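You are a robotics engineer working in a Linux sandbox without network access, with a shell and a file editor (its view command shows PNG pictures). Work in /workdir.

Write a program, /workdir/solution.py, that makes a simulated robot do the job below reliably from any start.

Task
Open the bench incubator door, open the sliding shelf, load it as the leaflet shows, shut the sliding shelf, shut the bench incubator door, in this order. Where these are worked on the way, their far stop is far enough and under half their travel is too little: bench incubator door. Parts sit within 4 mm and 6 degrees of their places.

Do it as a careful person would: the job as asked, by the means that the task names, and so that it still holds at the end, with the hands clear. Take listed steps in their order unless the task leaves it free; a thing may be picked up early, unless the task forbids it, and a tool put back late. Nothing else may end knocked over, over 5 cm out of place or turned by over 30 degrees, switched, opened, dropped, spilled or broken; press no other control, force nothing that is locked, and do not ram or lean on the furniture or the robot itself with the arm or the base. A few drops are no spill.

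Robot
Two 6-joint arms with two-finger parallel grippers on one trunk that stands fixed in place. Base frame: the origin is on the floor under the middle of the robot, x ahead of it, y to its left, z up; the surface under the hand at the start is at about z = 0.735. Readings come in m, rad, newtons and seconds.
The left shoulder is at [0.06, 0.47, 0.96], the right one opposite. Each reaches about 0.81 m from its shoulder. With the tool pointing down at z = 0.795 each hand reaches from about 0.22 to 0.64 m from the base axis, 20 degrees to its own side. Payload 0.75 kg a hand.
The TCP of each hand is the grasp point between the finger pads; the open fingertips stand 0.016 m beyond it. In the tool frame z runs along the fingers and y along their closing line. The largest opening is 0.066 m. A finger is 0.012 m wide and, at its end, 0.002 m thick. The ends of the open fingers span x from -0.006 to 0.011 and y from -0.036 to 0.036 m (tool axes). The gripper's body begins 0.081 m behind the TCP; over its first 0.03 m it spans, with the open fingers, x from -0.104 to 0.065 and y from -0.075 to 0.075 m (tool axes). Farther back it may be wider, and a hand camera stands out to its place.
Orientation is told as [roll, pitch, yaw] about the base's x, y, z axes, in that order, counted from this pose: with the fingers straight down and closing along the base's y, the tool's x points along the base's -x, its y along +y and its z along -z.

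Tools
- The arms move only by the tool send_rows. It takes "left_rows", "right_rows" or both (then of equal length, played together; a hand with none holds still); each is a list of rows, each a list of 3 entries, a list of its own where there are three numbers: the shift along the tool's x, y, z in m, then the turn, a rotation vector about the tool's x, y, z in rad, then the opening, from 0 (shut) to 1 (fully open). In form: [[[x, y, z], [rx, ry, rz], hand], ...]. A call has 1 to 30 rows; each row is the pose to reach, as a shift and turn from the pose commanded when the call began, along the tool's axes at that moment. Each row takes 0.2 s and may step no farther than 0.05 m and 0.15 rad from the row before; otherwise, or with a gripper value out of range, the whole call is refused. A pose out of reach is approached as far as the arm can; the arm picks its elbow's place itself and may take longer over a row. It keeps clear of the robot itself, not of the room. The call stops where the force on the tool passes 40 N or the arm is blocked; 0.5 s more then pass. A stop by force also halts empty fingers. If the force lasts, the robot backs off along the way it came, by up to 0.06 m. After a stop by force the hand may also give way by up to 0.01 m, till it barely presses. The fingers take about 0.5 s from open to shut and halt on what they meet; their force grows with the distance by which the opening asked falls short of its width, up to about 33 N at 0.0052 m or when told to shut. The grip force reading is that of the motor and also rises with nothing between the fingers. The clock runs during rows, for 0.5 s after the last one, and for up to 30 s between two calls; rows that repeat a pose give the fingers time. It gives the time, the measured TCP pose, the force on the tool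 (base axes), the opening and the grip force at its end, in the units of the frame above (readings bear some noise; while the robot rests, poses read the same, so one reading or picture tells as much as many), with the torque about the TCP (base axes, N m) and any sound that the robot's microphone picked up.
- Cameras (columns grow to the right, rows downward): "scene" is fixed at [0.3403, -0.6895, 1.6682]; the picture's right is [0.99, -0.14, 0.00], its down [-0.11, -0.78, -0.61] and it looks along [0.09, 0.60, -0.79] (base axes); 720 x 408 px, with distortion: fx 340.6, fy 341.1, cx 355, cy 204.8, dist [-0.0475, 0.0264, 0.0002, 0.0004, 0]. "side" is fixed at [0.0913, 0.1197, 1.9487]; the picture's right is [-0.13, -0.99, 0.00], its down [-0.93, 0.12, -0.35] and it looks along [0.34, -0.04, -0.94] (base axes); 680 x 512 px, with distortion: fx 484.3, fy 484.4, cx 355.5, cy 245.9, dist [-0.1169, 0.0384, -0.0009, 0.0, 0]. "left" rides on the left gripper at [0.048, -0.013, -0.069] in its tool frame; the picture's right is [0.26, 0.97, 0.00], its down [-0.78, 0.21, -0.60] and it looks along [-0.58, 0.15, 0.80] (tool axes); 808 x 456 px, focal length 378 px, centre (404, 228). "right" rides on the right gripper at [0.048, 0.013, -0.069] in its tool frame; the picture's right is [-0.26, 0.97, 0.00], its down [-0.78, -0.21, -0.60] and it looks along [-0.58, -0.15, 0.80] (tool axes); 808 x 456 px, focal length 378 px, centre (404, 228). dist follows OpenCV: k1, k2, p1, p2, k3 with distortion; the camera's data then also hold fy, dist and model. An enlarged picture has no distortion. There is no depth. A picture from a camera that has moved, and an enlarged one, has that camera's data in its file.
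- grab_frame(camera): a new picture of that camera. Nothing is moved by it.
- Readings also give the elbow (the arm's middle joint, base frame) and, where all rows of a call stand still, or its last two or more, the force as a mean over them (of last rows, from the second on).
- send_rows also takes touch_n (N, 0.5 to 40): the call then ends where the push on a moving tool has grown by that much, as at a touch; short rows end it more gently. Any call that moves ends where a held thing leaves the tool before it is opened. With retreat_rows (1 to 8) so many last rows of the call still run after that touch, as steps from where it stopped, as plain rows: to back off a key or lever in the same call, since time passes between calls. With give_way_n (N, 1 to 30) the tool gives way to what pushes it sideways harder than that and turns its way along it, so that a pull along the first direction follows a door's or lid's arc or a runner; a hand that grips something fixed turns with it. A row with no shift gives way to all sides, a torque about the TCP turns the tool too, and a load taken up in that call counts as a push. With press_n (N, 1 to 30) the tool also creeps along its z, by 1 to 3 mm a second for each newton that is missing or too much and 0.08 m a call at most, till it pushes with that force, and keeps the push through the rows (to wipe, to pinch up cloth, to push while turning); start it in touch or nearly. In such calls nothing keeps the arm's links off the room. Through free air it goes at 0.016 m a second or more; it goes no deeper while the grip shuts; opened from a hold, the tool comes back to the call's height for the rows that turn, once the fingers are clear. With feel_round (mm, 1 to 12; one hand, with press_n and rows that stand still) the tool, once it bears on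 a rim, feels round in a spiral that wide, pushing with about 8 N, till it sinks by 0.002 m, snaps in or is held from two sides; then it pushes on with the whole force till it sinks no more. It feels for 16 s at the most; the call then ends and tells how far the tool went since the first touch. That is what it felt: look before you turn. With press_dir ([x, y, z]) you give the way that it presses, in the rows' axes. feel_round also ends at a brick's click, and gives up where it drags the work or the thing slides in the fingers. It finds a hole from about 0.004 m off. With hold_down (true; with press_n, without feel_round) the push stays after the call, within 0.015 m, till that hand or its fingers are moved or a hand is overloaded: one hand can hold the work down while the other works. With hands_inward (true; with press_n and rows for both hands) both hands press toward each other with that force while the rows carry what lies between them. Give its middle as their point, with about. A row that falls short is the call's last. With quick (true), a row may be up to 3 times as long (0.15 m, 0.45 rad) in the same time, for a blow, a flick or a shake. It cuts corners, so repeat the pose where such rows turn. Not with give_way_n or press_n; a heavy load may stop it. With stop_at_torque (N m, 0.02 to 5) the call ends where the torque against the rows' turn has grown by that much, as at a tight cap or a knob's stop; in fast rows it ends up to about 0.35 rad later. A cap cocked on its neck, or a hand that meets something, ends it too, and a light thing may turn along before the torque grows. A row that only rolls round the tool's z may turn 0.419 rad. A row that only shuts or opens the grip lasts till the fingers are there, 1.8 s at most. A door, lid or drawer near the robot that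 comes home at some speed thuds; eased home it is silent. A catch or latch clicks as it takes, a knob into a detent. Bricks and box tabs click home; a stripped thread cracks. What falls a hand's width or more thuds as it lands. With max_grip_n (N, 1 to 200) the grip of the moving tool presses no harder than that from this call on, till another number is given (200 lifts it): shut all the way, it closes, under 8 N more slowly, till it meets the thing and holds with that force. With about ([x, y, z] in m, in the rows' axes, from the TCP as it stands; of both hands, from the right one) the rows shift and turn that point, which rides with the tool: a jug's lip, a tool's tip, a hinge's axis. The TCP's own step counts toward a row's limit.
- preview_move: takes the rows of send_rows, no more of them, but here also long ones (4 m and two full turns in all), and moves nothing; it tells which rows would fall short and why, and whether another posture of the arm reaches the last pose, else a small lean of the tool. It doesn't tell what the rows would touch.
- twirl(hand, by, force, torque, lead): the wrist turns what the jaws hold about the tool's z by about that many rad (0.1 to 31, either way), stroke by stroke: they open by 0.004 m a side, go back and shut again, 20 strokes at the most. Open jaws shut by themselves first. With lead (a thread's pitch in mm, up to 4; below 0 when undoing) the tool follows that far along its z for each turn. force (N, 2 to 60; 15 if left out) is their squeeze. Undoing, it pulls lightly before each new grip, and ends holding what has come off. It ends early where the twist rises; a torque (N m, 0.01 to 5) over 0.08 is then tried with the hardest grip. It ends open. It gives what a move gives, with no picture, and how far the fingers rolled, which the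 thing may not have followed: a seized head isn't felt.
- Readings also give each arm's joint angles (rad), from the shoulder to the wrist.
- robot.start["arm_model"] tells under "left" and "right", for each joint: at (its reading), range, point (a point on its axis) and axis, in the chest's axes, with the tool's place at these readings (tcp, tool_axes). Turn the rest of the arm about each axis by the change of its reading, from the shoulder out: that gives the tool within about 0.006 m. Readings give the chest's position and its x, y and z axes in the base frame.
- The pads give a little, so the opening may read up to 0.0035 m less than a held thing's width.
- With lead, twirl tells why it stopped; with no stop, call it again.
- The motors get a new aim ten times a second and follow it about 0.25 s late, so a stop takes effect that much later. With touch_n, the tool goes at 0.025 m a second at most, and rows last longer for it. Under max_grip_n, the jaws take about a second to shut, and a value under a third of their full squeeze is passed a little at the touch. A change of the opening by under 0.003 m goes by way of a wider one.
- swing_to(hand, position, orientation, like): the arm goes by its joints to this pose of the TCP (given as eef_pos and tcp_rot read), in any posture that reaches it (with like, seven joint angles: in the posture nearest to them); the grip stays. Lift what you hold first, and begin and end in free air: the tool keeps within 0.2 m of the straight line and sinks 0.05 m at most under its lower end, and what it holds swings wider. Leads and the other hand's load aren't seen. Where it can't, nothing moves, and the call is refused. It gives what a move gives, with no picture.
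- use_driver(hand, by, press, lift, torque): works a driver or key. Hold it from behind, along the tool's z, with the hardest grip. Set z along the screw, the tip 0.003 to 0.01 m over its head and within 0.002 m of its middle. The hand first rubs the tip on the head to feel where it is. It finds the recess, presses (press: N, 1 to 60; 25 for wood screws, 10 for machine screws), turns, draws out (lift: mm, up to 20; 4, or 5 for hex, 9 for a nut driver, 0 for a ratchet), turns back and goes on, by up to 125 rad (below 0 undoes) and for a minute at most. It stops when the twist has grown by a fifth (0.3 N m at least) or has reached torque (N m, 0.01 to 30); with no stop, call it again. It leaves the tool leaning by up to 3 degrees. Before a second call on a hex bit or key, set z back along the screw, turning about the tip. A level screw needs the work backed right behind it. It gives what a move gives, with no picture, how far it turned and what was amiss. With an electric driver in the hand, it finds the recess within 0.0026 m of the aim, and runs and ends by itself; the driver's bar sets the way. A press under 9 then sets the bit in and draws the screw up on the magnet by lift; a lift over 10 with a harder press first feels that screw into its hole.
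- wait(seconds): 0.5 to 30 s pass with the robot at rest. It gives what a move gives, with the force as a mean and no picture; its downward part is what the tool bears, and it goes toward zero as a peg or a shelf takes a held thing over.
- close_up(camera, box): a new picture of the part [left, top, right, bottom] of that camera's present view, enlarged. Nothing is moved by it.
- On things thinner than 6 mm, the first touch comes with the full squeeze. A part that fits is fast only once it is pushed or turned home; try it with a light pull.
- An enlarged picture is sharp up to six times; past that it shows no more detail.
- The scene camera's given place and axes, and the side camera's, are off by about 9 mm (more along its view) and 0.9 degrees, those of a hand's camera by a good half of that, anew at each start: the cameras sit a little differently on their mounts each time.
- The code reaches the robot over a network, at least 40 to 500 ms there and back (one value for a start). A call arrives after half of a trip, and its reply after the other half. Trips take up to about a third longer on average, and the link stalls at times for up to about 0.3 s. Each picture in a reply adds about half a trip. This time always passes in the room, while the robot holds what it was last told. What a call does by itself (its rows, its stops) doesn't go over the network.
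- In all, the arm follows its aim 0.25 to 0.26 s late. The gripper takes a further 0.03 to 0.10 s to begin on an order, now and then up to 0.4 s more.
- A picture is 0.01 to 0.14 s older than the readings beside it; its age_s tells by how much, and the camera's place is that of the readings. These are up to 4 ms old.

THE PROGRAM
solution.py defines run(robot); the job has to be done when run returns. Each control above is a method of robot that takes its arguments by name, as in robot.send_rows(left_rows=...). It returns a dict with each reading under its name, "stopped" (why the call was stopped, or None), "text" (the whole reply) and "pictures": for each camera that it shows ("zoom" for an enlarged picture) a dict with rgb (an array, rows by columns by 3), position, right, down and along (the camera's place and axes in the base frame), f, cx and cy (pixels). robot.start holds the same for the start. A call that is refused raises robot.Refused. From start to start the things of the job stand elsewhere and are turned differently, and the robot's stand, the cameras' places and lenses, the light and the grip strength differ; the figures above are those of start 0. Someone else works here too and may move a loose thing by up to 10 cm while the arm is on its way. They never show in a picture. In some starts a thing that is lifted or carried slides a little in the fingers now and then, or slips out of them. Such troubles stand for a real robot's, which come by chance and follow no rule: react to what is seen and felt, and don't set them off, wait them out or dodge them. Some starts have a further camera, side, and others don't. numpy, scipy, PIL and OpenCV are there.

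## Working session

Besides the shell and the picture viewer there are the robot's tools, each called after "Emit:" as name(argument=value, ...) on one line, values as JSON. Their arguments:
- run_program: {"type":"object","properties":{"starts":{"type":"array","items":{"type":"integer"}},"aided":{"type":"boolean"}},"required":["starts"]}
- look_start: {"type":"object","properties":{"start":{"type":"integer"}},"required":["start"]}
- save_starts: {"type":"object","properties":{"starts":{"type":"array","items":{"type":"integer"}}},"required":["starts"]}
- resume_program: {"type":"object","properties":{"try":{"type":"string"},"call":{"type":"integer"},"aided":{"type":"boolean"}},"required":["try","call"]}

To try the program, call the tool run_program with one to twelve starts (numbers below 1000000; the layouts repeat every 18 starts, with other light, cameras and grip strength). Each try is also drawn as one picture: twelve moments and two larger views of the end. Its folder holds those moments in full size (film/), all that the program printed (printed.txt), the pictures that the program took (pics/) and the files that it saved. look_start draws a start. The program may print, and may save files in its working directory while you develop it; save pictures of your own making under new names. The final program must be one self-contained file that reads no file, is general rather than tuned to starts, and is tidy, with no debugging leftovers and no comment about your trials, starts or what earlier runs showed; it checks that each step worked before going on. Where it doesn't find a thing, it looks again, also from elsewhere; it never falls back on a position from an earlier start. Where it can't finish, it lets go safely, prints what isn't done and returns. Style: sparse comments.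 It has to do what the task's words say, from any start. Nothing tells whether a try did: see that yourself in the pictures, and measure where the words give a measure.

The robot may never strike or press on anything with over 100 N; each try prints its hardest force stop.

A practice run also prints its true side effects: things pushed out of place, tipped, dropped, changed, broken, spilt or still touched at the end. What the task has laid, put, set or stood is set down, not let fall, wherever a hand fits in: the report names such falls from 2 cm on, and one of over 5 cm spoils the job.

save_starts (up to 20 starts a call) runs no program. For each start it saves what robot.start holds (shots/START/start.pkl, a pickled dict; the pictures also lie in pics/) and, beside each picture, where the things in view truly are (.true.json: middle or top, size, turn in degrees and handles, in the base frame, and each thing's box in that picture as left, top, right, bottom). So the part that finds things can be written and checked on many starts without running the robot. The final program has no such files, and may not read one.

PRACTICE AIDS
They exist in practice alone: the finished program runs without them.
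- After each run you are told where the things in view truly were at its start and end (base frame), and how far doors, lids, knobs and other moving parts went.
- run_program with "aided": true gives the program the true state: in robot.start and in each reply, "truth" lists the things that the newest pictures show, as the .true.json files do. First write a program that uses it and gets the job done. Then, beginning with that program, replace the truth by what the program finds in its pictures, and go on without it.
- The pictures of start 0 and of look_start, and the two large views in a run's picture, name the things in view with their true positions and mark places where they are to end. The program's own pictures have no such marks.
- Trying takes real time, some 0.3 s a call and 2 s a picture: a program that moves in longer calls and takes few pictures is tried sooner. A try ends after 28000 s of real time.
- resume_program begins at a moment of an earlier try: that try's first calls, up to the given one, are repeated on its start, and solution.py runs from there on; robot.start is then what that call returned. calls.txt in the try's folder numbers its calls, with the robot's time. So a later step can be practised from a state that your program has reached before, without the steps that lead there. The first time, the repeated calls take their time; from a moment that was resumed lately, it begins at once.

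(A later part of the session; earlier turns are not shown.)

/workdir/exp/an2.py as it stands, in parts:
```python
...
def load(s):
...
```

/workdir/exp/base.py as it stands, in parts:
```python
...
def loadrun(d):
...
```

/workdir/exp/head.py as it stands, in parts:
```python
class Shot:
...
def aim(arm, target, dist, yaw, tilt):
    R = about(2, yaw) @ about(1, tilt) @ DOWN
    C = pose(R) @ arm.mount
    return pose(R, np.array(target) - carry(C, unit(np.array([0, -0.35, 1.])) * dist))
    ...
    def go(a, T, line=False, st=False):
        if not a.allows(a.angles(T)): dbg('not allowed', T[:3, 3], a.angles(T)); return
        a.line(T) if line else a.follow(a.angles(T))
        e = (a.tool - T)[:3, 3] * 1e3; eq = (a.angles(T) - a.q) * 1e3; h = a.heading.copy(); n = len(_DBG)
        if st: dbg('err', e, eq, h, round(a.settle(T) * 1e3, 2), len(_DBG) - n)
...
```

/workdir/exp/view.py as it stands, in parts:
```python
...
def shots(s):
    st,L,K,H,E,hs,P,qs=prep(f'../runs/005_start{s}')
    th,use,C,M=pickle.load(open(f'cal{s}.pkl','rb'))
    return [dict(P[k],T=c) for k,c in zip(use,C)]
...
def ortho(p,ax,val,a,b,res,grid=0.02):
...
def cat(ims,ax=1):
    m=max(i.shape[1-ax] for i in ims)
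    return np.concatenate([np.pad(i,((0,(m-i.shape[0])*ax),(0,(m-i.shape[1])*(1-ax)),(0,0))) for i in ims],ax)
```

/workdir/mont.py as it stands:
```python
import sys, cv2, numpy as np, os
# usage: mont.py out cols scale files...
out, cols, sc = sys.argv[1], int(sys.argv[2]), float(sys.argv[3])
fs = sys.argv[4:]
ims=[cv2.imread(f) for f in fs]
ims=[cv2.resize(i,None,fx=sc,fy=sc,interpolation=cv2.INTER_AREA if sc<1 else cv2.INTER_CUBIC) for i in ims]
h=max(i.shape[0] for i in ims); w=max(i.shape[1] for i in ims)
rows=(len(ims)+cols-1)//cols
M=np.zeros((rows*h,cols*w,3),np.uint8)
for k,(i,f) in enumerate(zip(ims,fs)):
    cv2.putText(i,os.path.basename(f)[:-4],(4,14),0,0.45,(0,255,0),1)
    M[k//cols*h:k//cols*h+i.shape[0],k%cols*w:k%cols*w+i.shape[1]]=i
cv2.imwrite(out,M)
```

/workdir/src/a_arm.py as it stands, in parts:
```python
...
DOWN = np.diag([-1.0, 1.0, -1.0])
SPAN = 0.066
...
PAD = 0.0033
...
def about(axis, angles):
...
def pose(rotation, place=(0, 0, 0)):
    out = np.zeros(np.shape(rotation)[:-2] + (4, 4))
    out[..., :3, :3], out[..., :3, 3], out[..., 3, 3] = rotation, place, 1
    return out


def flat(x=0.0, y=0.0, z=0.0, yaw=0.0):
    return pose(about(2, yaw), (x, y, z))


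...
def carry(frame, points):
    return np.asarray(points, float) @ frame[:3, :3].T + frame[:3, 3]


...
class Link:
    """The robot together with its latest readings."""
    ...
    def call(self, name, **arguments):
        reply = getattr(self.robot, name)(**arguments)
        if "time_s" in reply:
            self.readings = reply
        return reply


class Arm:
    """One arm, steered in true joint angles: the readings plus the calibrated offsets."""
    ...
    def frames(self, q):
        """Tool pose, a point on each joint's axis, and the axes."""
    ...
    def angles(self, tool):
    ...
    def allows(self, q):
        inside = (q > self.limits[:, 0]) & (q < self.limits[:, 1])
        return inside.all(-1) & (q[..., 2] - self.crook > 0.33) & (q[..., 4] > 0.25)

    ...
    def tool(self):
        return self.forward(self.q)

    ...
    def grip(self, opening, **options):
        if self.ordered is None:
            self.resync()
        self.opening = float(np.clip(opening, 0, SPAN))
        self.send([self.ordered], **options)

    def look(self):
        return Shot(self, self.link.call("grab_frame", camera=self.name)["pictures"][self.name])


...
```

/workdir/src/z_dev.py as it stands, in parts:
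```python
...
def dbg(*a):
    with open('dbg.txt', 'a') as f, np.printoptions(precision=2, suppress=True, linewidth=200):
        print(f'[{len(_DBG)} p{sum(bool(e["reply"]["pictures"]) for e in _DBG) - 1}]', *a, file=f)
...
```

```bash
cd /workdir; cat exp/head.py; echo ------; cat exp/e3.py; echo ------; cat exp/e4.py; echo -----; cat exp/view.py; echo ------; cat exp/cal.py; echo -----; cat exp/base.py | head -80
```

```text
class Shot:
    def __init__(s, a, p): pass
def aim(arm, target, dist, yaw, tilt):
    R = about(2, yaw) @ about(1, tilt) @ DOWN
    C = pose(R) @ arm.mount
    return pose(R, np.array(target) - carry(C, unit(np.array([0, -0.35, 1.])) * dist))
def run(robot):
    st0 = pickle.load(open('/workdir/shots/4/start.pkl','rb'))
    for k in ('arm_model','pictures'): robot.start[k] = st0[k]
    link = Link(robot); cal = pickle.load(open('/workdir/exp/off4.pkl', 'rb'))
    L, R = Arm(link, 'left'), Arm(link, 'right')
    for a in (L, R): a.offsets, a.mount = cal[a.name]
    def go(a, T, line=False, st=False):
        if not a.allows(a.angles(T)): dbg('not allowed', T[:3, 3], a.angles(T)); return
        a.line(T) if line else a.follow(a.angles(T))
        e = (a.tool - T)[:3, 3] * 1e3; eq = (a.angles(T) - a.q) * 1e3; h = a.heading.copy(); n = len(_DBG)
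        if st: dbg('err', e, eq, h, round(a.settle(T) * 1e3, 2), len(_DBG) - n)
    def hold(ang, up=0): return flat(0.506, -0.12, 0, np.radians(ang)) @ flat(-0.043, 0.31, 0.915 + up) @ pose(DOWN)
    def zoom(a, X, k):
        v = carry(inverse(a.tool @ a.mount), X); u = v[:2] / v[2] * 377.8 + [404, 228]
        link.call('close_up', camera=a.name, box=[int(x) for x in (u[0] - 404 / k, u[1] - 228 / k, u[0] + 404 / k, u[1] + 228 / k)])
------
class Shot:
    def __init__(s, a, p): pass
def aim(arm, target, dist, yaw, tilt):
    R = about(2, yaw) @ about(1, tilt) @ DOWN
    C = pose(R) @ arm.mount
    return pose(R, np.array(target) - carry(C, unit(np.array([0, -0.35, 1.])) * dist))
def run(robot):
    link = Link(robot); cal = pickle.load(open('/workdir/exp/off4.pkl', 'rb'))
    L, R = Arm(link, 'left'), Arm(link, 'right')
    for a in (L, R): a.offsets, a.mount = cal[a.name]
    def go(a, T, line=False, st=True):
        if not a.allows(a.angles(T)): dbg('not allowed', T[:3, 3], a.angles(T)); return
        a.line(T) if line else a.follow(a.angles(T))
        e = (a.tool - T)[:3, 3] * 1e3; eq = (a.angles(T) - a.q) * 1e3; h = a.heading.copy(); n = len(_DBG)
        if st: dbg('err', e, eq, h, round(a.settle(T) * 1e3, 2), len(_DBG) - n)
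    go(L, flat(0.3, 0.3, 1.05) @ pose(DOWN)); go(R, flat(0.3, -0.3, 1.05) @ pose(DOWN))
    for a, t, d, views in ((L, (.383, .086, .755), .2, ((-.5, .2), (-1.5, 0), (1, .2))), (L, (.324, .285, .78), .15, ((0, .2), (1.5, -.2), (-1.5, .3))),
                    (R, (.329, -.396, .75), .13, ((0, .2), (1.5, -.2))), (R, (.411, -.348, .74), .13, ((0, .2), (1, -.3))), (R, (.505, -.228, .74), .2, ((0, .2), (.3, -.3), (2.7, 0)))):
        for yaw, tilt in views:
            go(a, aim(a, t, d, yaw, tilt)); a.look()
    go(R, flat(0.3, -0.45, 1.05) @ pose(DOWN)); go(L, flat(0.35, 0.25, 1.02) @ pose(DOWN))
    def hold(ang, up=0): return flat(0.506, -0.12, 0, np.radians(ang)) @ flat(-0.043, 0.31, 0.915 + up) @ pose(DOWN)
    L.opening = 0.03
    go(L, hold(0, 0.06)); L.look(); go(L, hold(0), True); L.look(); L.grip(0); dbg(L.gap)
    def arc(a, f, t):
        a.follow(a.angles([hold(x) for x in np.linspace(f, t, 10)]), 0.012)
        dbg('door', t, (inverse(hold(t)) @ a.tool)[:3, 3] * 1e3, link.readings[a.name + '_wrist_force'], a.gap)
        r = link.call('grab_frame', camera='scene'); dbg([x['now'] for x in r['truth'] if 'now' in x])
    for f, t in ((0, 3), (3, 10), (10, 55)): arc(L, f, t)
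    L.grip(0.03); go(L, hold(55, 0.08), True); go(L, flat(0.3, 0.4, 1.05) @ pose(DOWN))
    R.opening = 0.04
    go(R, hold(55, 0.08)); R.look(); go(R, hold(55), True); R.grip(0); dbg(R.gap)
    for f, t in ((55, 70), (70, 76), (76, 80), (80, 85), (85, 105)): arc(R, f, t)
    R.grip(0.03); go(R, hold(105, 0.08), True); go(R, flat(0.35, -0.4, 1.05) @ pose(DOWN))
    L.opening = SPAN
    for yaw, tilt, d in ((0, -.5, .25), (-.7, -.5, .2), (.4, -.6, .2)):
        go(L, aim(L, (.524, .081, .841), d, yaw, tilt)); L.look()
------
class Shot:
    def __init__(s, a, p): pass
def aim(arm, target, dist, yaw, tilt):
    R = about(2, yaw) @ about(1, tilt) @ DOWN
    C = pose(R) @ arm.mount
    return pose(R, np.array(target) - carry(C, unit(np.array([0, -0.35, 1.])) * dist))
def run(robot):
    st0 = pickle.load(open('/workdir/shots/4/start.pkl','rb'))
    for k in ('arm_model','pictures'): robot.start[k] = st0[k]
    link = Link(robot); cal = pickle.load(open('/workdir/exp/off4.pkl', 'rb'))
    L, R = Arm(link, 'left'), Arm(link, 'right')
    for a in (L, R): a.offsets, a.mount = cal[a.name]
    def go(a, T, line=False, st=False):
        if not a.allows(a.angles(T)): dbg('not allowed', T[:3, 3], a.angles(T)); return
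        a.line(T) if line else a.follow(a.angles(T))
        e = (a.tool - T)[:3, 3] * 1e3; eq = (a.angles(T) - a.q) * 1e3; h = a.heading.copy(); n = len(_DBG)
        if st: dbg('err', e, eq, h, round(a.settle(T) * 1e3, 2), len(_DBG) - n)
    def hold(ang, up=0): return flat(0.506, -0.12, 0, np.radians(ang)) @ flat(-0.043, 0.31, 0.915 + up) @ pose(DOWN)
    def zoom(a, X, k):
        v = carry(inverse(a.tool @ a.mount), X); u = v[:2] / v[2] * 377.8 + [404, 228]
        link.call('close_up', camera=a.name, box=[int(x) for x in (u[0] - 404 / k, u[1] - 228 / k, u[0] + 404 / k, u[1] + 228 / k)])
    R.opening = 0.03; R.resync(); go(R, hold(80, 0.08), True); R.opening = SPAN
    X = [0.18, -0.065, 0.83]
    for yaw, tilt, d in ((1.4, -.2, .25), (1.5, -.5, .25)):
        go(R, aim(R, X, d, yaw, tilt)); R.look(); zoom(R, X, 5)
    go(R, flat(0.35, -0.4, 1.05) @ pose(DOWN))
    for yaw, tilt, d in ((0, -.5, .25), (-.7, -.5, .2), (.2, -.6, .2)):
        go(L, aim(L, (.524, .081, .841), d, yaw, tilt)); L.look()
    go(L, aim(L, (.5, -.11, .86), .25, -1.2, -.5)); L.look()
-----
from cal import *
def shots(s):
    st,L,K,H,E,hs,P,qs=prep(f'../runs/005_start{s}')
    th,use,C,M=pickle.load(open(f'cal{s}.pkl','rb'))
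    return [dict(P[k],T=c) for k,c in zip(use,C)]
def proj(p,X):
    v=(X-p['T'][:3,3])@p['T'][:3,:3]; return v[...,:2]/np.maximum(v[...,2:],1e-4)*p['f']+[p['cx']-.5,p['cy']-.5]
def ortho(p,ax,val,a,b,res,grid=0.02):
    # plane ax=val ; a: columns range, b: rows range
    o=[[1,2],[0,2],[1,0]][ax]
    A=np.arange(a[0],a[1],res*np.sign(a[1]-a[0])); B=np.arange(b[0],b[1],res*np.sign(b[1]-b[0]))
    X=np.zeros((len(B),len(A),3)); X[...,ax]=val; X[...,o[0]]=A[None]; X[...,o[1]]=B[:,None]
    ps=p if isinstance(p,list) else [p]; S=[]
    for p in ps:
        u=proj(p,X).astype(np.float32); im=cv2.remap(p['rgb'],u[...,0],u[...,1],cv2.INTER_CUBIC)[...,::-1].astype(np.float16)
        if len(ps)>1: im[cv2.remap(p['ok'],u[...,0],u[...,1],cv2.INTER_NEAREST)==0]=np.nan
        S.append(im)
    im=np.nan_to_num(np.nanmedian(S,0) if len(S)>1 else S[0]).astype(np.uint8).copy(); g=im.copy()
    for V,k in ((A,0),(B,1)):
        for t in np.arange(np.ceil(V.min()/grid),V.max()/grid)*grid:
            i=int(np.abs(V-t).argmin())
            if k: g[i]=(0,255,0); cv2.putText(im,f'{t*1e3:.0f}',(0,i-1),0,.35,(255,255,0))
            else: g[:,i]=(0,255,0); cv2.putText(im,f'{t*1e3:.0f}',(i+1,9),0,.35,(255,255,0))
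    return cv2.addWeighted(im,.8,g,.2,0)
def cat(ims,ax=1):
    m=max(i.shape[1-ax] for i in ims)
    return np.concatenate([np.pad(i,((0,(m-i.shape[0])*ax),(0,(m-i.shape[1])*(1-ax)),(0,0))) for i in ims],ax)
------
from base import *
np.set_printoptions(precision=2,suppress=True,linewidth=170)
sift=cv2.SIFT_create(700,contrastThreshold=0.02,enable_precise_upscale=True)
def feats(p):
    g=cv2.cvtColor(p['rgb'],cv2.COLOR_RGB2GRAY)
    dark=cv2.dilate(cv2.morphologyEx((g<60).astype(np.uint8),cv2.MORPH_OPEN,np.ones((15,15))),np.ones((19,19)))
    k,d=sift.detectAndCompute(g,1-dark)
    s=[i for i,a in enumerate(k) if a.size<14]
    uv=(np.array([k[i].pt for i in s])+0.5-[p['cx'],p['cy']])/p['f']; r=np.c_[uv,np.ones(len(uv))]
    d=d[s]; d=np.sqrt(d/d.sum(1,keepdims=True))
    return r/np.linalg.norm(r,axis=1)[:,None],d
def match(F):
    out=[]
    for i in range(len(F)):
        for j in range(i):
            S=F[i][1]@F[j][1].T; b=S.argmax(1); a=np.arange(len(b)); top=S[a,b]; mutual=S.argmax(0)[b]==a
            S[a,b]=0; ok=mutual&((1-top)<0.6*(1-S.max(1)))
            out.append(np.c_[np.full(ok.sum(),i),np.full(ok.sum(),j),F[i][0][ok],F[j][0][b[ok]]])
    return np.concatenate(out)
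def camjac(K,H,q,th):
    F,P,A=K.chain(q+np.r_[th[:5],0]); C=F@H@pose(rv(th[8:]),th[5:8])
    J=np.zeros((6,11)); J[:3,:5]=np.cross(A,C[:3,3]-P)[:5].T; J[3:,:5]=A[:5].T; J[:3,5:8]=J[3:,8:]=C[:3,:3]
    return C,J
PRI=np.tile([.02,.02,.02,.04,.03,.006,.006,.006,.04,.04,.04],2)
def solve(K,H,hs,qs,M):
    n=len(qs); th=np.zeros(22); eps=np.zeros((n,6)); i,j=M[:,0].astype(int),M[:,1].astype(int)
    W=1/np.r_[PRI,np.tile([2e-4]*3+[7e-4]*3,n)]**2
    for it,sc in enumerate([20,20,12,8,5,3,2,2,1.5,1,1,.7,.7,.5,.5,.5]):
        C=np.zeros((n,4,4)); G=np.c_[np.zeros((6*n,22)),np.eye(6*n)*(sc<1.9)]
        for k in range(n):
            o=11*(hs[k]=='right'); C[k],G[6*k:6*k+6,o:o+11]=camjac(K[hs[k]],H[hs[k]],qs[k],th[o:o+11])
            C[k,:3,3]+=eps[k,:3]; C[k,:3,:3]=rv(eps[k,3:])@C[k,:3,:3]
        a=np.einsum('nij,nj->ni',C[i,:3,:3],M[:,2:5]); b=np.einsum('nij,nj->ni',C[j,:3,:3],M[:,5:8]); t=C[j,:3,3]-C[i,:3,3]
        ab=np.cross(a,b); ja=np.cross(a,np.cross(b,t)); jb=np.cross(b,np.cross(t,a))
        s=np.sqrt((ja**2+jb**2).sum(1))/378+1e-9; e=(ab*t).sum(1)/s
        dep=(np.cross(t,b)*ab).sum(1)/(ab**2).sum(1)
        w=1/(1+(e/sc)**2)**2/max(sc,0.6)**2*(dep>0.1)
        tot=np.bincount(i*n+j,1/(1+(e/sc)**2)**2,n*n)[i*n+j]; w/=1+tot/30
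        import scipy.sparse as sp
        J=sp.csr_matrix(((np.c_[-ab,ja,ab,jb]/s[:,None]).ravel(),np.c_[6*i[:,None]+np.arange(6),6*j[:,None]+np.arange(6)].ravel(),np.arange(len(e)+1)*12),(len(e),6*n))
        A=G.T@(J.T@J.multiply(w[:,None])).toarray()@G+np.diag(W)
        d=-np.linalg.solve(A,G.T@(J.T@(w*e))+W*np.r_[th,eps.ravel()])
        th+=d[:22]; eps+=d[22:].reshape(-1,6)
    good=np.abs(e)<1
    return th,np.linalg.inv(A)[:22,:22],eps,np.bincount(np.r_[i[good],j[good]],minlength=n),C
def prep(d):
    st,L=loadrun(d); K={h:Kin(st,h) for h in ('left','right')}
    E=[e for e in L if e['name']=='grab_frame']
    hs=[e['args']['camera'] for e in E]; P=[e['reply']['pictures'][h] for e,h in zip(E,hs)]
    H={}
    for h in K:
        a=np.mean([inv(read_pose(e['read'],h))@cam_pose(p) for e,p,g in zip(E,P,hs) if g==h],0); H[h]=pose(Rot.from_matrix(a[:3,:3]).as_matrix(),a[:3,3])
    qs=[K[h].ik(read_pose(e['read'],h),np.array(e['read'][h+'_joint angles'])[J6]) for e,h in zip(E,hs)]
    return st,L,K,H,E,hs,P,np.array(qs)
def probe(K,H,th):
    out=[]
    for h,p in (('left',[.39,.37,.77]),('left',[.4,.05,.84]),('right',[.4,0,.84]),('right',[.3,-.45,.74]),('right',[.58,-.3,.74])):
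        q=K[h].ik(pose(DOWN,p),K[h].at); o=11*(h=='right')
        out.append((camjac(K[h],H[h],q,th[o:o+11])[0]@inv(H[h]))[:3,3]-p)
    return np.ravel(out)*1e3
if __name__=='__main__':
  for s in (2,4,13):
    st,L,K,H,E,hs,P,qs=prep(f'../runs/005_start{s}')
    use=list(range(19))+list(range(23,60))
    F=[feats(P[k]) for k in use]; M=match(F); hs2=[hs[k] for k in use]
    th,cov,eps,cnt,C=solve(K,H,hs2,qs[use],M)
    print('START',s,len(M),cnt); print(H['left'][:3,3]*1e3,H['right'][:3,3]*1e3); print(th.reshape(2,-1)*1e3); print(np.sqrt(np.diag(cov)).reshape(2,-1)*1e3,eps.std(0)*1e3)
    print(probe(K,H,th))
    pickle.dump((th,use,C,M),open(f'cal{s}.pkl','wb'))
    rng=np.random.default_rng(0)
    for t in range(4):
        sub=np.r_[rng.choice(19,8,replace=False),19+rng.choice(37,12,replace=False)]; mp=np.full(len(use),-1); mp[sub]=np.arange(len(sub))
        M2=M.copy(); M2[:,:2]=mp[M[:,:2].astype(int)]; M2=M2[M2[:,:2].min(1)>=0]
        t2=solve(K,H,[hs2[k] for k in sub],qs[use][sub],M2)[0]
        print('  sub',probe(K,H,t2)-probe(K,H,th))
-----
import numpy as np, cv2, sys, os, time, pickle
from scipy.spatial.transform import Rotation as Rot
DOWN = np.diag([-1.0, 1.0, -1.0])
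J6 = [0, 1, 3, 4, 5, 6]
def rv(v): return cv2.Rodrigues(np.asarray(v, float).reshape(3, 1))[0]
def logr(R): return Rot.from_matrix(R).as_rotvec()
def pose(R=None, p=(0, 0, 0)):
    T = np.eye(4)
    if R is not None: T[:3, :3] = R
    T[:3, 3] = p
    return T
def inv(T): return pose(T[:3, :3].T, -T[:3, :3].T @ T[:3, 3])
def rpy(a): return Rot.from_euler('xyz', a).as_matrix() @ DOWN
def to_rpy(R): return Rot.from_matrix(R @ DOWN).as_euler('xyz')
def read_pose(r, h): return pose(rpy(r[h + '_tcp_rot']), r[h + '_eef_pos'])
def cam_pose(p): return pose(Rot.from_matrix(np.c_[p['right'], p['down'], p['along']]).as_matrix(), p['position'])
class Kin:
    def __init__(s, start, h):
        m = start['arm_model'][h]
        c = np.array(start['chest position'])
        s.at = np.array(m['at'])[J6]; s.rng = np.array(m['range'])[J6]
        s.pt = np.array(m['point'])[J6] + c
        s.ax = np.array(m['axis'])[J6]; s.ax /= np.linalg.norm(s.ax, axis=1)[:, None]
        s.T0 = pose(Rot.from_matrix(np.array(m['tool_axes']).T).as_matrix(), np.array(m['tcp']) + c)
    def chain(s, q):
        T = np.eye(4); P = []; A = []
        for p, a, d in zip(s.pt, s.ax, q - s.at):
            P.append(T[:3, :3] @ p + T[:3, 3]); A.append(T[:3, :3] @ a)
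            R = rv(a * d); T = T @ pose(R, p - R @ p)
        return T @ s.T0, np.array(P), np.array(A)
    def fk(s, q): return s.chain(q)[0]
    def ik(s, T, q):
        q = np.array(q, float)
        for _ in range(40):
            F, P, A = s.chain(q)
            e = np.r_[T[:3, 3] - F[:3, 3], logr(T[:3, :3] @ F[:3, :3].T)]
            if np.abs(e).max() < 1e-6: return q
            J = np.r_[np.cross(A, F[:3, 3] - P).T, A.T]
            d = np.linalg.solve(J.T @ J + 1e-6 * np.eye(6), J.T @ e)
            q += d * min(1, 0.4 / np.abs(d).max())
        return None
def strip(r):
    r = dict(r); r['pictures'] = {c: {a: b for a, b in p.items() if a != 'rgb'} for c, p in r.get('pictures', {}).items()}
    return r
def loadrun(d):
    import glob
    st, L = pickle.load(open(d + '/log.pkl', 'rb'))
    fs = sorted((f for f in glob.glob(d + '/pics/*.png') if '/000_' not in f), key=lambda f: int(os.path.basename(f).split('_')[0]))
    ps = [(c, p) for e in L for c, p in e['reply']['pictures'].items()]
    for (c, p), f in zip(ps, fs[len(fs) - len(ps):]):
        assert c in f
        p['rgb'] = cv2.imread(f)[:, :, ::-1].copy(); p['file'] = f
    return st, L
class Bot:
    def __init__(s, robot):
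        s.robot = robot; s.log = []; s.r = robot.start
        s.cmd = {h: read_pose(s.r, h) for h in ('left', 'right')}
        s.grip = {'left': 1.0, 'right': 1.0}
        s.kin = {h: Kin(robot.start, h) for h in ('left', 'right')} if 'arm_model' in robot.start else None
    def call(s, name, **k):
        r = getattr(s.robot, name)(**k)
        if 'time_s' in r: s.r = r
        s.log.append(dict(name=name, args=k, reply=strip(r), read=strip(s.r), cmd=dict(s.cmd)))
        if r.get('stopped'): print('STOP', len(s.log), r['stopped'])
        return r
    def q(s, h): return np.array(s.r[h + '_joint angles'])[J6]
    def swing(s, h, T):
        s.cmd[h] = T
        return s.call('swing_to', hand=h, position=T[:3, 3].tolist(), orientation=to_rpy(T[:3, :3]).tolist())
    def rows(s, h, Ts, grip=None, **k):
        if grip is not None: s.grip[h] = grip
        for i in range(0, len(Ts), 30):
            C = inv(s.cmd[h]); part = Ts[i:i + 30]
            rows = [[(C @ T)[:3, 3].tolist(), logr((C @ T)[:3, :3]).tolist(), s.grip[h]] for T in part]
            s.cmd[h] = part[-1]
            r = s.call('send_rows', **{h + '_rows': rows}, **k)
            if r['stopped']: break
        return r
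    def move(s, h, T, grip=None, step=0.03, hold=0, **k):
        C = s.cmd[h]; w = logr(T[:3, :3] @ C[:3, :3].T); d = T[:3, 3] - C[:3, 3]
```

```bash
cd /workdir; ls runs/008_start4 runs/008_start4/pics | head -80; tail -20 runs/008_start4/calls.txt | cut -c1-150; ls v | head -80
```

```text
runs/008_start4:
calls.txt
dbg.txt
film
film.png
log.pkl
pics
printed.txt
solution.py

runs/008_start4/pics:
174_right.json
174_right.png
175_zoom.json
175_zoom.png
178_right.json
178_right.png
179_zoom.json
179_zoom.png
183_left.json
183_left.png
186_left.json
186_left.png
188_left.json
188_left.png
190_left.json
190_left.png
140 215.7 s grab_frame
141 217.9 s send_rows
142 218.9 s swing_to
143 221.1 s send_rows
144 223.5 s send_rows
145 223.8 s grab_frame
146 224.2 s close_up
147 227.3 s send_rows
148 227.6 s grab_frame
149 228.1 s close_up
150 232.8 s send_rows
151 233.8 s swing_to
152 238.6 s send_rows
153 238.9 s grab_frame
154 242.1 s send_rows
155 242.4 s grab_frame
156 245.9 s send_rows
157 246.2 s grab_frame
158 250.6 s send_rows
159 250.9 s grab_frame
a.png
b.png
scene0.png
scene1.png
scene2.png
side0.png
side1.png
side2.png
```

View /workdir/start0/pics/000_side.png

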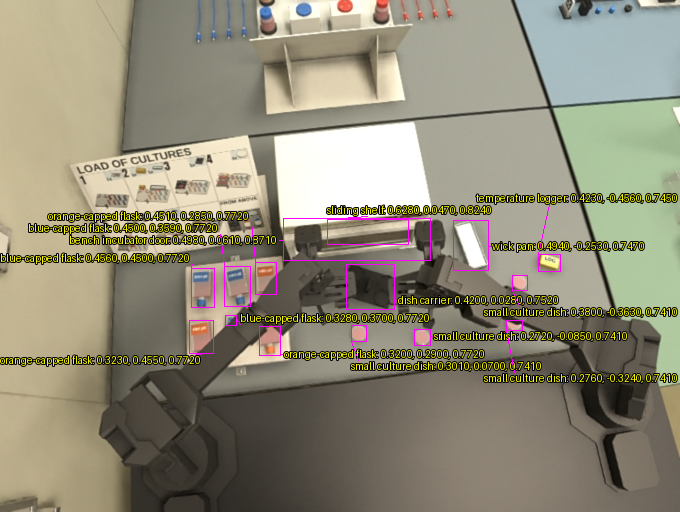

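```bash
cd /workdir; python3 mont.py v/a.png 2 1 runs/008_start4/pics/183_left.png runs/008_start4/pics/186_left.png runs/008_start4/pics/188_left.png runs/008_start4/pics/190_left.png
```

```text
(no output)
```

View /workdir/v/a.png

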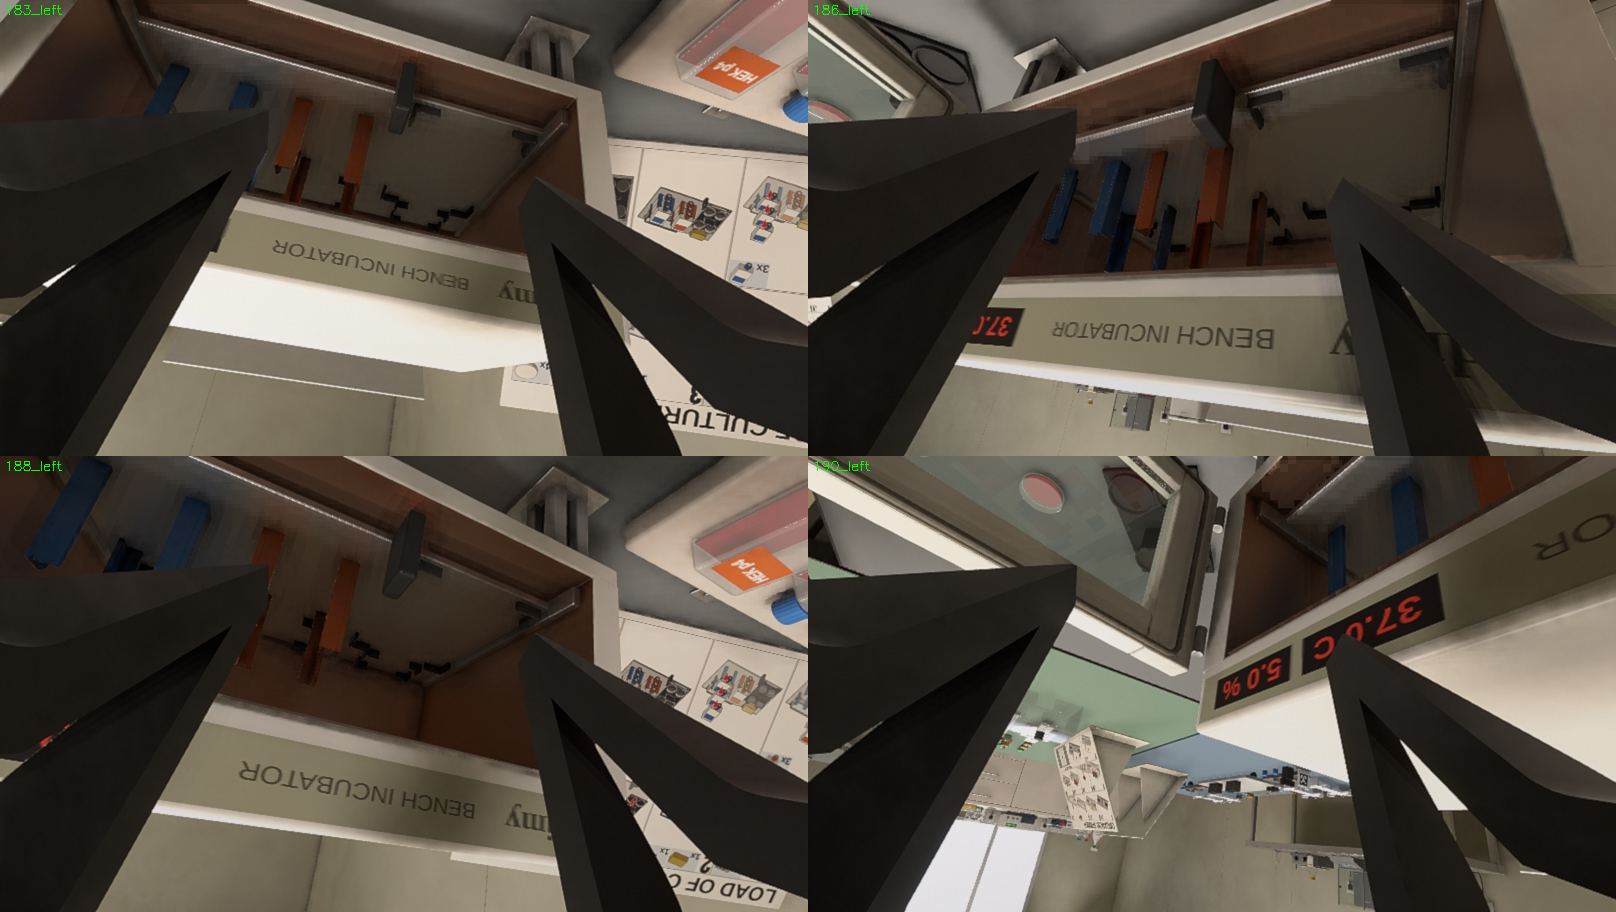

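```bash
cd /workdir/exp; cat > sv.py <<'E'
import sys; sys.path.insert(0,'/workdir/src'); sys.path.insert(0,'/workdir/exp')
from view import proj, ortho, cat
from base import loadrun
import pickle, cv2, numpy as np
from a_arm import *
np.set_printoptions(precision=2,suppress=True,linewidth=170)
class FR:
    def __init__(s,st): s.start=st
def arms(s):
    st=pickle.load(open(f'/workdir/shots/{s}/start.pkl','rb')); link=Link(FR(st)); A={h:Arm(link,h) for h in ('left','right')}
    cal=pickle.load(open(f'/workdir/exp/off{s}.pkl','rb'))
    for h in A: A[h].offsets,A[h].mount=cal[h]
    return link,A
def rshots(d):
    s=int(d.split('start')[1]); link,A=arms(s); st,L=loadrun('/workdir/runs/'+d); out=[]
    for e in L:
        for c,p in e['reply']['pictures'].items():
            h=e['args']['camera']
            if h in A:
                link.readings=e['read']; out.append(dict(p,T=A[h].tool@A[h].mount,tool=A[h].tool,hand=h))
            else: out.append(p)
    return out
E
python3 - <<'E'
from sv import *
S=rshots('008_start4')
ims=[ortho(S[5],1,0.086,(0.49,0.57),(0.89,0.80),0.0002,0.01), ortho(S[6],1,0.076,(0.49,0.57),(0.89,0.80),0.0002,0.01),ortho(S[4],0,0.517,(0.11,0.05),(0.89,0.80),0.0002,0.01),ortho(S[5],0,0.517,(0.11,0.05),(0.89,0.80),0.0002,0.01)]
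b=ortho(S[4],0,0.514,(0.24,-0.14),(1.0,0.77),0.0004,0.02)
cv2.imwrite('../v/a.png',cat([cat(ims),b],0))
E
```

```text
(no output)
```

View /workdir/v/a.png

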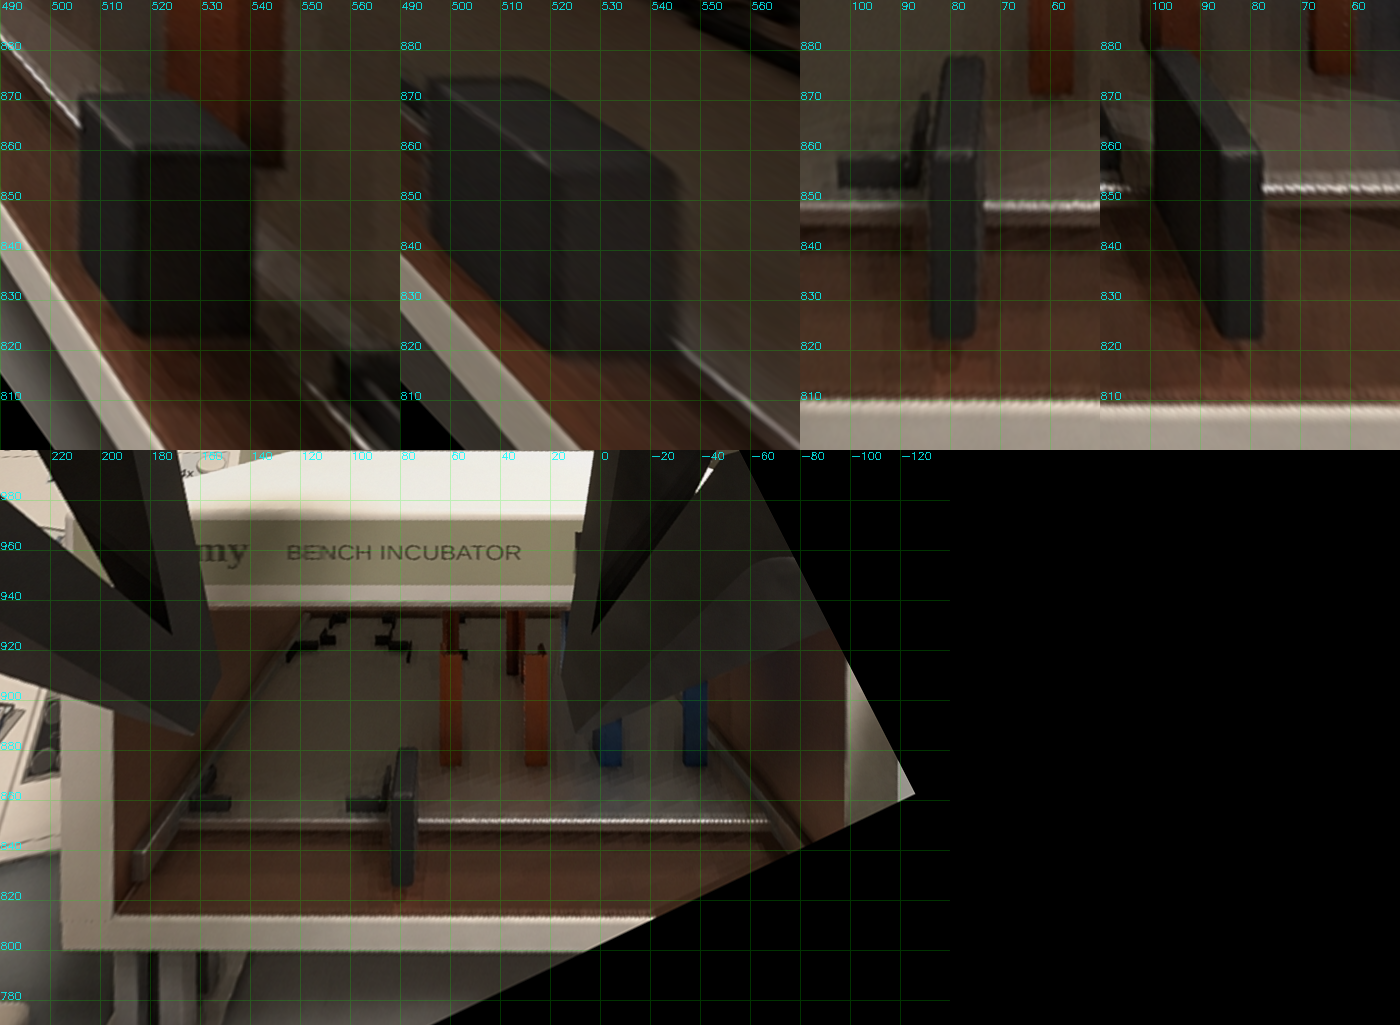

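```bash
cd /workdir
cat > exp/e5.py <<'E'
    def fin(out, back=0): return flat(0.524 - out, 0.081, 0.848) @ pose(about(1, -0.9) @ DOWN) @ flat(-PAD, 0, -0.008 - back)
    L.opening = 0.03
    go(L, fin(0, 0.05)); go(L, fin(0, 0.05), True, True); L.look(); go(L, fin(0), True); L.look(); L.grip(0); dbg(L.gap)
    for out in (0.02, 0.17, 0.19, 0.2, 0.207, 0.214):
        go(L, fin(out), True)
        dbg('shelf', out, (L.tool - fin(out))[:3, 3] * 1e3, link.readings['left_wrist_force'], L.gap)
        r = link.call('grab_frame', camera='scene'); now = [x['now'] for x in r['truth'] if 'now' in x]; dbg(now)
        if (L.tool - fin(out))[0, 3] > 0.009: break
    L.grip(0.03); go(L, flat(z=0.08) @ fin(out), True); L.opening = SPAN
    for X, yaw, tilt, d in (((.42, .1, .823), -.6, .1, .3), ((.42, .05, .823), -1.5, 0, .33), ((.45, .12, .823), -1.0, -.2, .25), ((.40, .12, .823), 0, .2, .25), ((.40, .12, .823), -2.4, -.1, .25), ((.42, .02, .85), -1.57, -.5, .25)):
        go(L, aim(L, X, d, yaw, tilt)); L.look()
    go(L, flat(0.3, 0.4, 1.05) @ pose(DOWN))
    for X, yaw, tilt, d in (((.42, -.02, .823), .6, .1, .3), ((.42, -.02, .823), 1.5, .1, .3), ((.45, -.02, .823), 0, 0, .28), ((.36, -.06, .823), 0, .3, .28)):
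        go(R, aim(R, X, d, yaw, tilt)); R.look()
    go(R, flat(0.3, -0.4, 1.05) @ pose(DOWN))
E
cat src/a_arm.py exp/head.py exp/e5.py src/z_dev.py > solution.py
cd exp; python3 - <<'E'
from sv import *
link,A=arms(4); L,R=A['left'],A['right']
exec(open('head.py').read().split('def run')[0])
def fin(out, back=0): return flat(0.524 - out, 0.081, 0.848) @ pose(about(1, -0.9) @ DOWN) @ flat(-PAD, 0, -0.008 - back)
print(L.limits)
for o in (0,.1,.22): q=L.angles(fin(o)); print(q,L.allows(q),L.frames(q)[1][2:4])
for a,vs in ((L,(((.42, .1, .823), -.6, .1, .3), ((.42, .05, .823), -1.5, 0, .33), ((.45, .12, .823), -1.0, -.2, .25), ((.40, .12, .823), 0, .2, .25), ((.40, .12, .823), -2.4, -.1, .25), ((.42, .02, .85), -1.57, -.5, .25))),(R,(((.42, -.02, .823), .6, .1, .3), ((.42, -.02, .823), 1.5, .1, .3), ((.45, -.02, .823), 0, 0, .28), ((.36, -.06, .823), 0, .3, .28)))):
  for X,yaw,tilt,d in vs:
    T=aim(a,X,d,yaw,tilt); print(a.name,a.allows(a.angles(T)),T[:3,3]*1e3,carry(T,[-.116,0,-.09])*1e3)
E
```

```text
[[-2.88  2.88]
 [-1.65  1.05]
 [ 0.2   2.94]
 [-2.88  2.88]
 [-1.66  2.03]
 [-2.88  2.88]]
[-0.91  0.72  1.43  1.18  0.73 -1.74] True [[0.21 0.28 1.15]
 [0.36 0.08 0.98]]
[-1.09  0.58  1.72  1.26  0.82 -2.  ] True [[0.16 0.28 1.18]
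 [0.26 0.08 0.98]]
[-1.36  0.48  1.9   1.19  0.97 -2.19] True [[0.1  0.28 1.2 ]
 [0.14 0.08 0.98]]
left True [ 395.59  102.12 1044.07] [ 498.27   31.87 1122.04]
left True [ 401.97  101.02 1069.4 ] [ 410.18  -14.69 1159.4 ]
left True [409.77 167.6  984.16] [ 461.53   86.98 1095.41]
left True [405.85 111.86 995.5 ] [ 537.42  111.86 1060.66]
left True [427.97 156.66 989.52] [ 349.49   84.77 1090.65]
left True [411.78 126.65 985.7 ] [ 411.82   68.   1120.3 ]
right False [ 401.61  -20.9  1041.24] [ 504.29   49.34 1119.21]
right False [ 409.28  -34.96 1041.24] [ 418.08   89.13 1119.21]
right False [ 418.37  -11.91 1019.49] [ 534.37  -11.91 1109.49]
right False [ 387.85  -51.91 1020.06] [ 525.27  -51.91 1071.76]
```

```bash
cd /workdir; sed -i 's|(((.42, -.02, .823), .6, .1, .3), ((.42, -.02, .823), 1.5, .1, .3), ((.45, -.02, .823), 0, 0, .28), ((.36, -.06, .823), 0, .3, .28))|(((.42, -.04, .823), .7, -.15, .25), ((.42, -.04, .823), 1.5, -.15, .25), ((.42, -.07, .823), 0, -.1, .25), ((.36, -.07, .823), 0, .15, .25))|' exp/e5.py; cat src/a_arm.py exp/head.py exp/e5.py src/z_dev.py > solution.py
```

```text
(no output)
```

Emit:
resume_program(try="008_start4", call=159, aided=true)

```text
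start 4: the program ran to its end; ended at 339 s after 49 calls; force stops 0; side effects: bi door is still touched; picture: runs/009_start4/film.png
truly, at the start (base frame, m): bench incubator door middle [0.498, 0.061, 0.871], turned to 0.0 degrees (shut 0.0, open 150.0); sliding shelf middle [0.628, 0.047, 0.824], slid to 0.0 (shut 0.0, open 0.235); orange-capped flask middle [0.328, 0.451, 0.772], turned -90.0 degrees; blue-capped flask middle [0.324, 0.371, 0.772], turned -94.0 degrees; orange-capped flask middle [0.324, 0.285, 0.772], turned -88.0 degrees; blue-capped flask middle [0.452, 0.455, 0.772], turned -92.0 degrees; blue-capped flask middle [0.45, 0.372, 0.772], turned 99.0 degrees; orange-capped flask middle [0.449, 0.295, 0.772], turned -93.0 degrees; dish carrier middle [0.505, -0.228, 0.752], turned 42.0 degrees; small culture dish middle [0.352, -0.025, 0.741], turned -68.0 degrees; small culture dish middle [0.411, -0.348, 0.741], turned -27.0 degrees; small culture dish middle [0.288, -0.282, 0.741], turned -40.0 degrees; small culture dish middle [0.486, -0.395, 0.741], turned 15.0 degrees; wick pan middle [0.383, 0.086, 0.747], turned -58.0 degrees; temperature logger middle [0.329, -0.396, 0.745], turned -68.0 degrees
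truly, at the end (base frame, m): bench incubator door middle [0.326, -0.097, 0.871], turned to 80.1 degrees (shut 0.0, open 150.0); sliding shelf middle [0.425, 0.047, 0.824], slid to 0.2032 (shut 0.0, open 0.235); deck of the sliding shelf top [0.429, 0.05, 0.823], turned -90.0 degrees; orange-capped flask middle [0.328, 0.451, 0.772], turned -90.0 degrees; blue-capped flask middle [0.324, 0.371, 0.772], turned -94.0 degrees; orange-capped flask middle [0.324, 0.285, 0.772], turned -88.0 degrees; blue-capped flask middle [0.452, 0.455, 0.772], turned -92.0 degrees; blue-capped flask middle [0.45, 0.372, 0.772], turned 99.0 degrees; orange-capped flask middle [0.449, 0.295, 0.772], turned -93.0 degrees; dish carrier middle [0.505, -0.228, 0.752], turned 42.0 degrees; small culture dish middle [0.352, -0.025, 0.741], turned -68.0 degrees; small culture dish middle [0.394, -0.268, 0.741], turned -15.0 degrees; small culture dish middle [0.288, -0.282, 0.741], turned -40.0 degrees; small culture dish middle [0.486, -0.395, 0.741], turned 15.0 degrees; wick pan middle [0.383, 0.086, 0.747], turned -58.0 degrees; temperature logger middle [0.329, -0.396, 0.745], turned -68.0 degrees
truly, parts that move: bench incubator door turns from 0 (shut) to 150 (open) degrees: 0 at the start, 0 to 80.1 on the way, 80.1 at the end; sliding shelf slides from 0 (shut) to 235 (open) mm: 0 at the start, 0 to 203.4 on the way, 203.2 at the end
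```

```bash
cd /workdir; cat runs/009_start4/dbg.txt | cut -c1-250; ls runs/009_start4/pics | grep png | tr '\n' ' '
```

```text
[8 p-1] err [ 0.53 -0.52 -0.06] [-0.8  -0.39 -1.06 -6.1   4.93 -1.22] [-0.2 -1.   1.   1.   1.  -1. ] 2.71 5
[12 p1] 0.0098
[13 p1] shelf 0.02 [ 0.85 -0.82 -0.5 ] [15.4, -18.2, -11.0] 0.0098
[14 p2] [79.4, 0.0176]
[15 p2] shelf 0.17 [ 3.43 -0.15 -0.8 ] [9.6, -16.1, -11.9] 0.0098
[16 p3] [79.4, 0.1653]
[17 p3] shelf 0.19 [ 3.73 -0.44 -0.8 ] [8.4, -15.1, -12.6] 0.0098
[18 p4] [79.4, 0.1848]
[19 p4] shelf 0.2 [ 6.18 -0.29 -0.95] [11.9, -18.2, -14.6] 0.0098
[20 p5] [79.4, 0.1924]
[21 p5] shelf 0.207 [ 8.16  0.04 -0.78] [14.5, -17.4, -14.9] 0.0098
[22 p6] [79.7, 0.1974]
[23 p6] shelf 0.214 [ 9.05  0.07 -0.81] [15.4, -18.7, -15.4] 0.0098
[24 p7] [80.1, 0.2032]
[49 p17] cpu 1.115733808
191_left.png 201_left.png 203_left.png 206_scene.png 208_scene.png 210_scene.png 212_scene.png 214_scene.png 216_scene.png 220_left.png 222_left.png 225_left.png 227_left.png 229_left.png 231_left.png 236_right.png 238_right.png 240_right.png 242_right.png 
```

View /workdir/runs/009_start4/film.png

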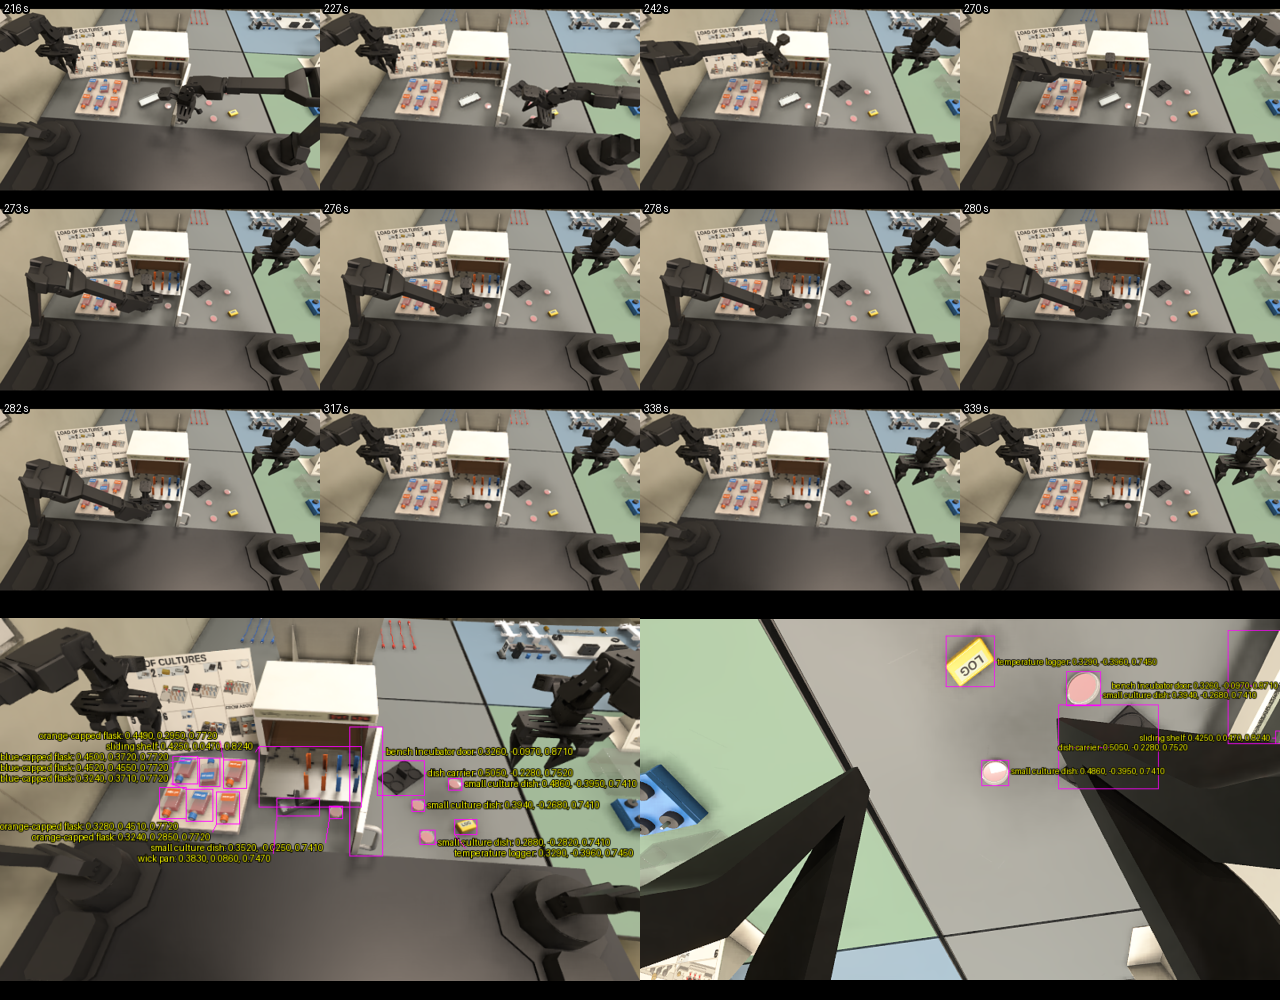

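```bash
cd /workdir; grep -A1 -E "door|REPLY" runs/006_start4/dbg.txt | cut -c1-330 | tail -22; p=runs/009_start4/pics; python3 mont.py v/a.png 2 1 $p/220_left.png $p/222_left.png $p/225_left.png $p/231_left.png $p/236_right.png $p/240_right.png
```

```text
[128 p17] REPLY ['head pan, tilt: [0.091, 0.953]']
[129 p17] REPLY ['head pan, tilt: [0.091, 0.953]']
[130 p17] REPLY ['head pan, tilt: [0.091, 0.953]']
[131 p17] REPLY ['head pan, tilt: [0.091, 0.953]']
[131 p17] err [-0.54 -0.54 -1.02] [ -1.93   5.55 -13.07   3.32   9.14  -2.06] [ 1.    1.   -1.    0.04  1.    1.  ] 1.37 5
[133 p18] REPLY ['head pan, tilt: [0.091, 0.953]']
[134 p18] REPLY ['head pan, tilt: [0.091, 0.953]']
[135 p18] REPLY ['head pan, tilt: [0.091, 0.953]']
[135 p18] err [1.05 0.09 1.39] [  1.96  -4.39  12.42  -0.26 -12.49  -0.08] [ 1.    1.    1.    0.85 -1.    1.  ] 0.51 2
[136 p18] REPLY ['head pan, tilt: [0.091, 0.953]']
[136 p18] 0.0118
[137 p18] REPLY ['head pan, tilt: [0.091, 0.953]']
[137 p18] door 70 [ 0.7  -2.89  0.78] [6.7, 17.7, 0.8] 0.0118
[138 p19] [70.1, 0.0]
[139 p19] REPLY ['head pan, tilt: [0.091, 0.953]']
[139 p19] door 76 [ 1.63 -2.82  0.89] [6.9, 17.4, 0.2] 0.0118
[140 p20] [76.2, 0.0]
[141 p20] REPLY ['head pan, tilt: [0.091, 0.953]']
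[141 p20] door 80 [-2.31 -2.5   0.79] [9.9, 26.1, 0.8] 0.0118
[142 p21] [79.4, 0.0]
[143 p21] REPLY ['head pan, tilt: [0.091, 0.953]', 'stops so far: 1, the hardest at 40 N', 'stopped in row 5 (right hand): the force on the tool passed its limit at 40 N (the readings are from after the stop); the commanded pose is now the measured one']
[143 p21] Traceback (most recent call last):
```

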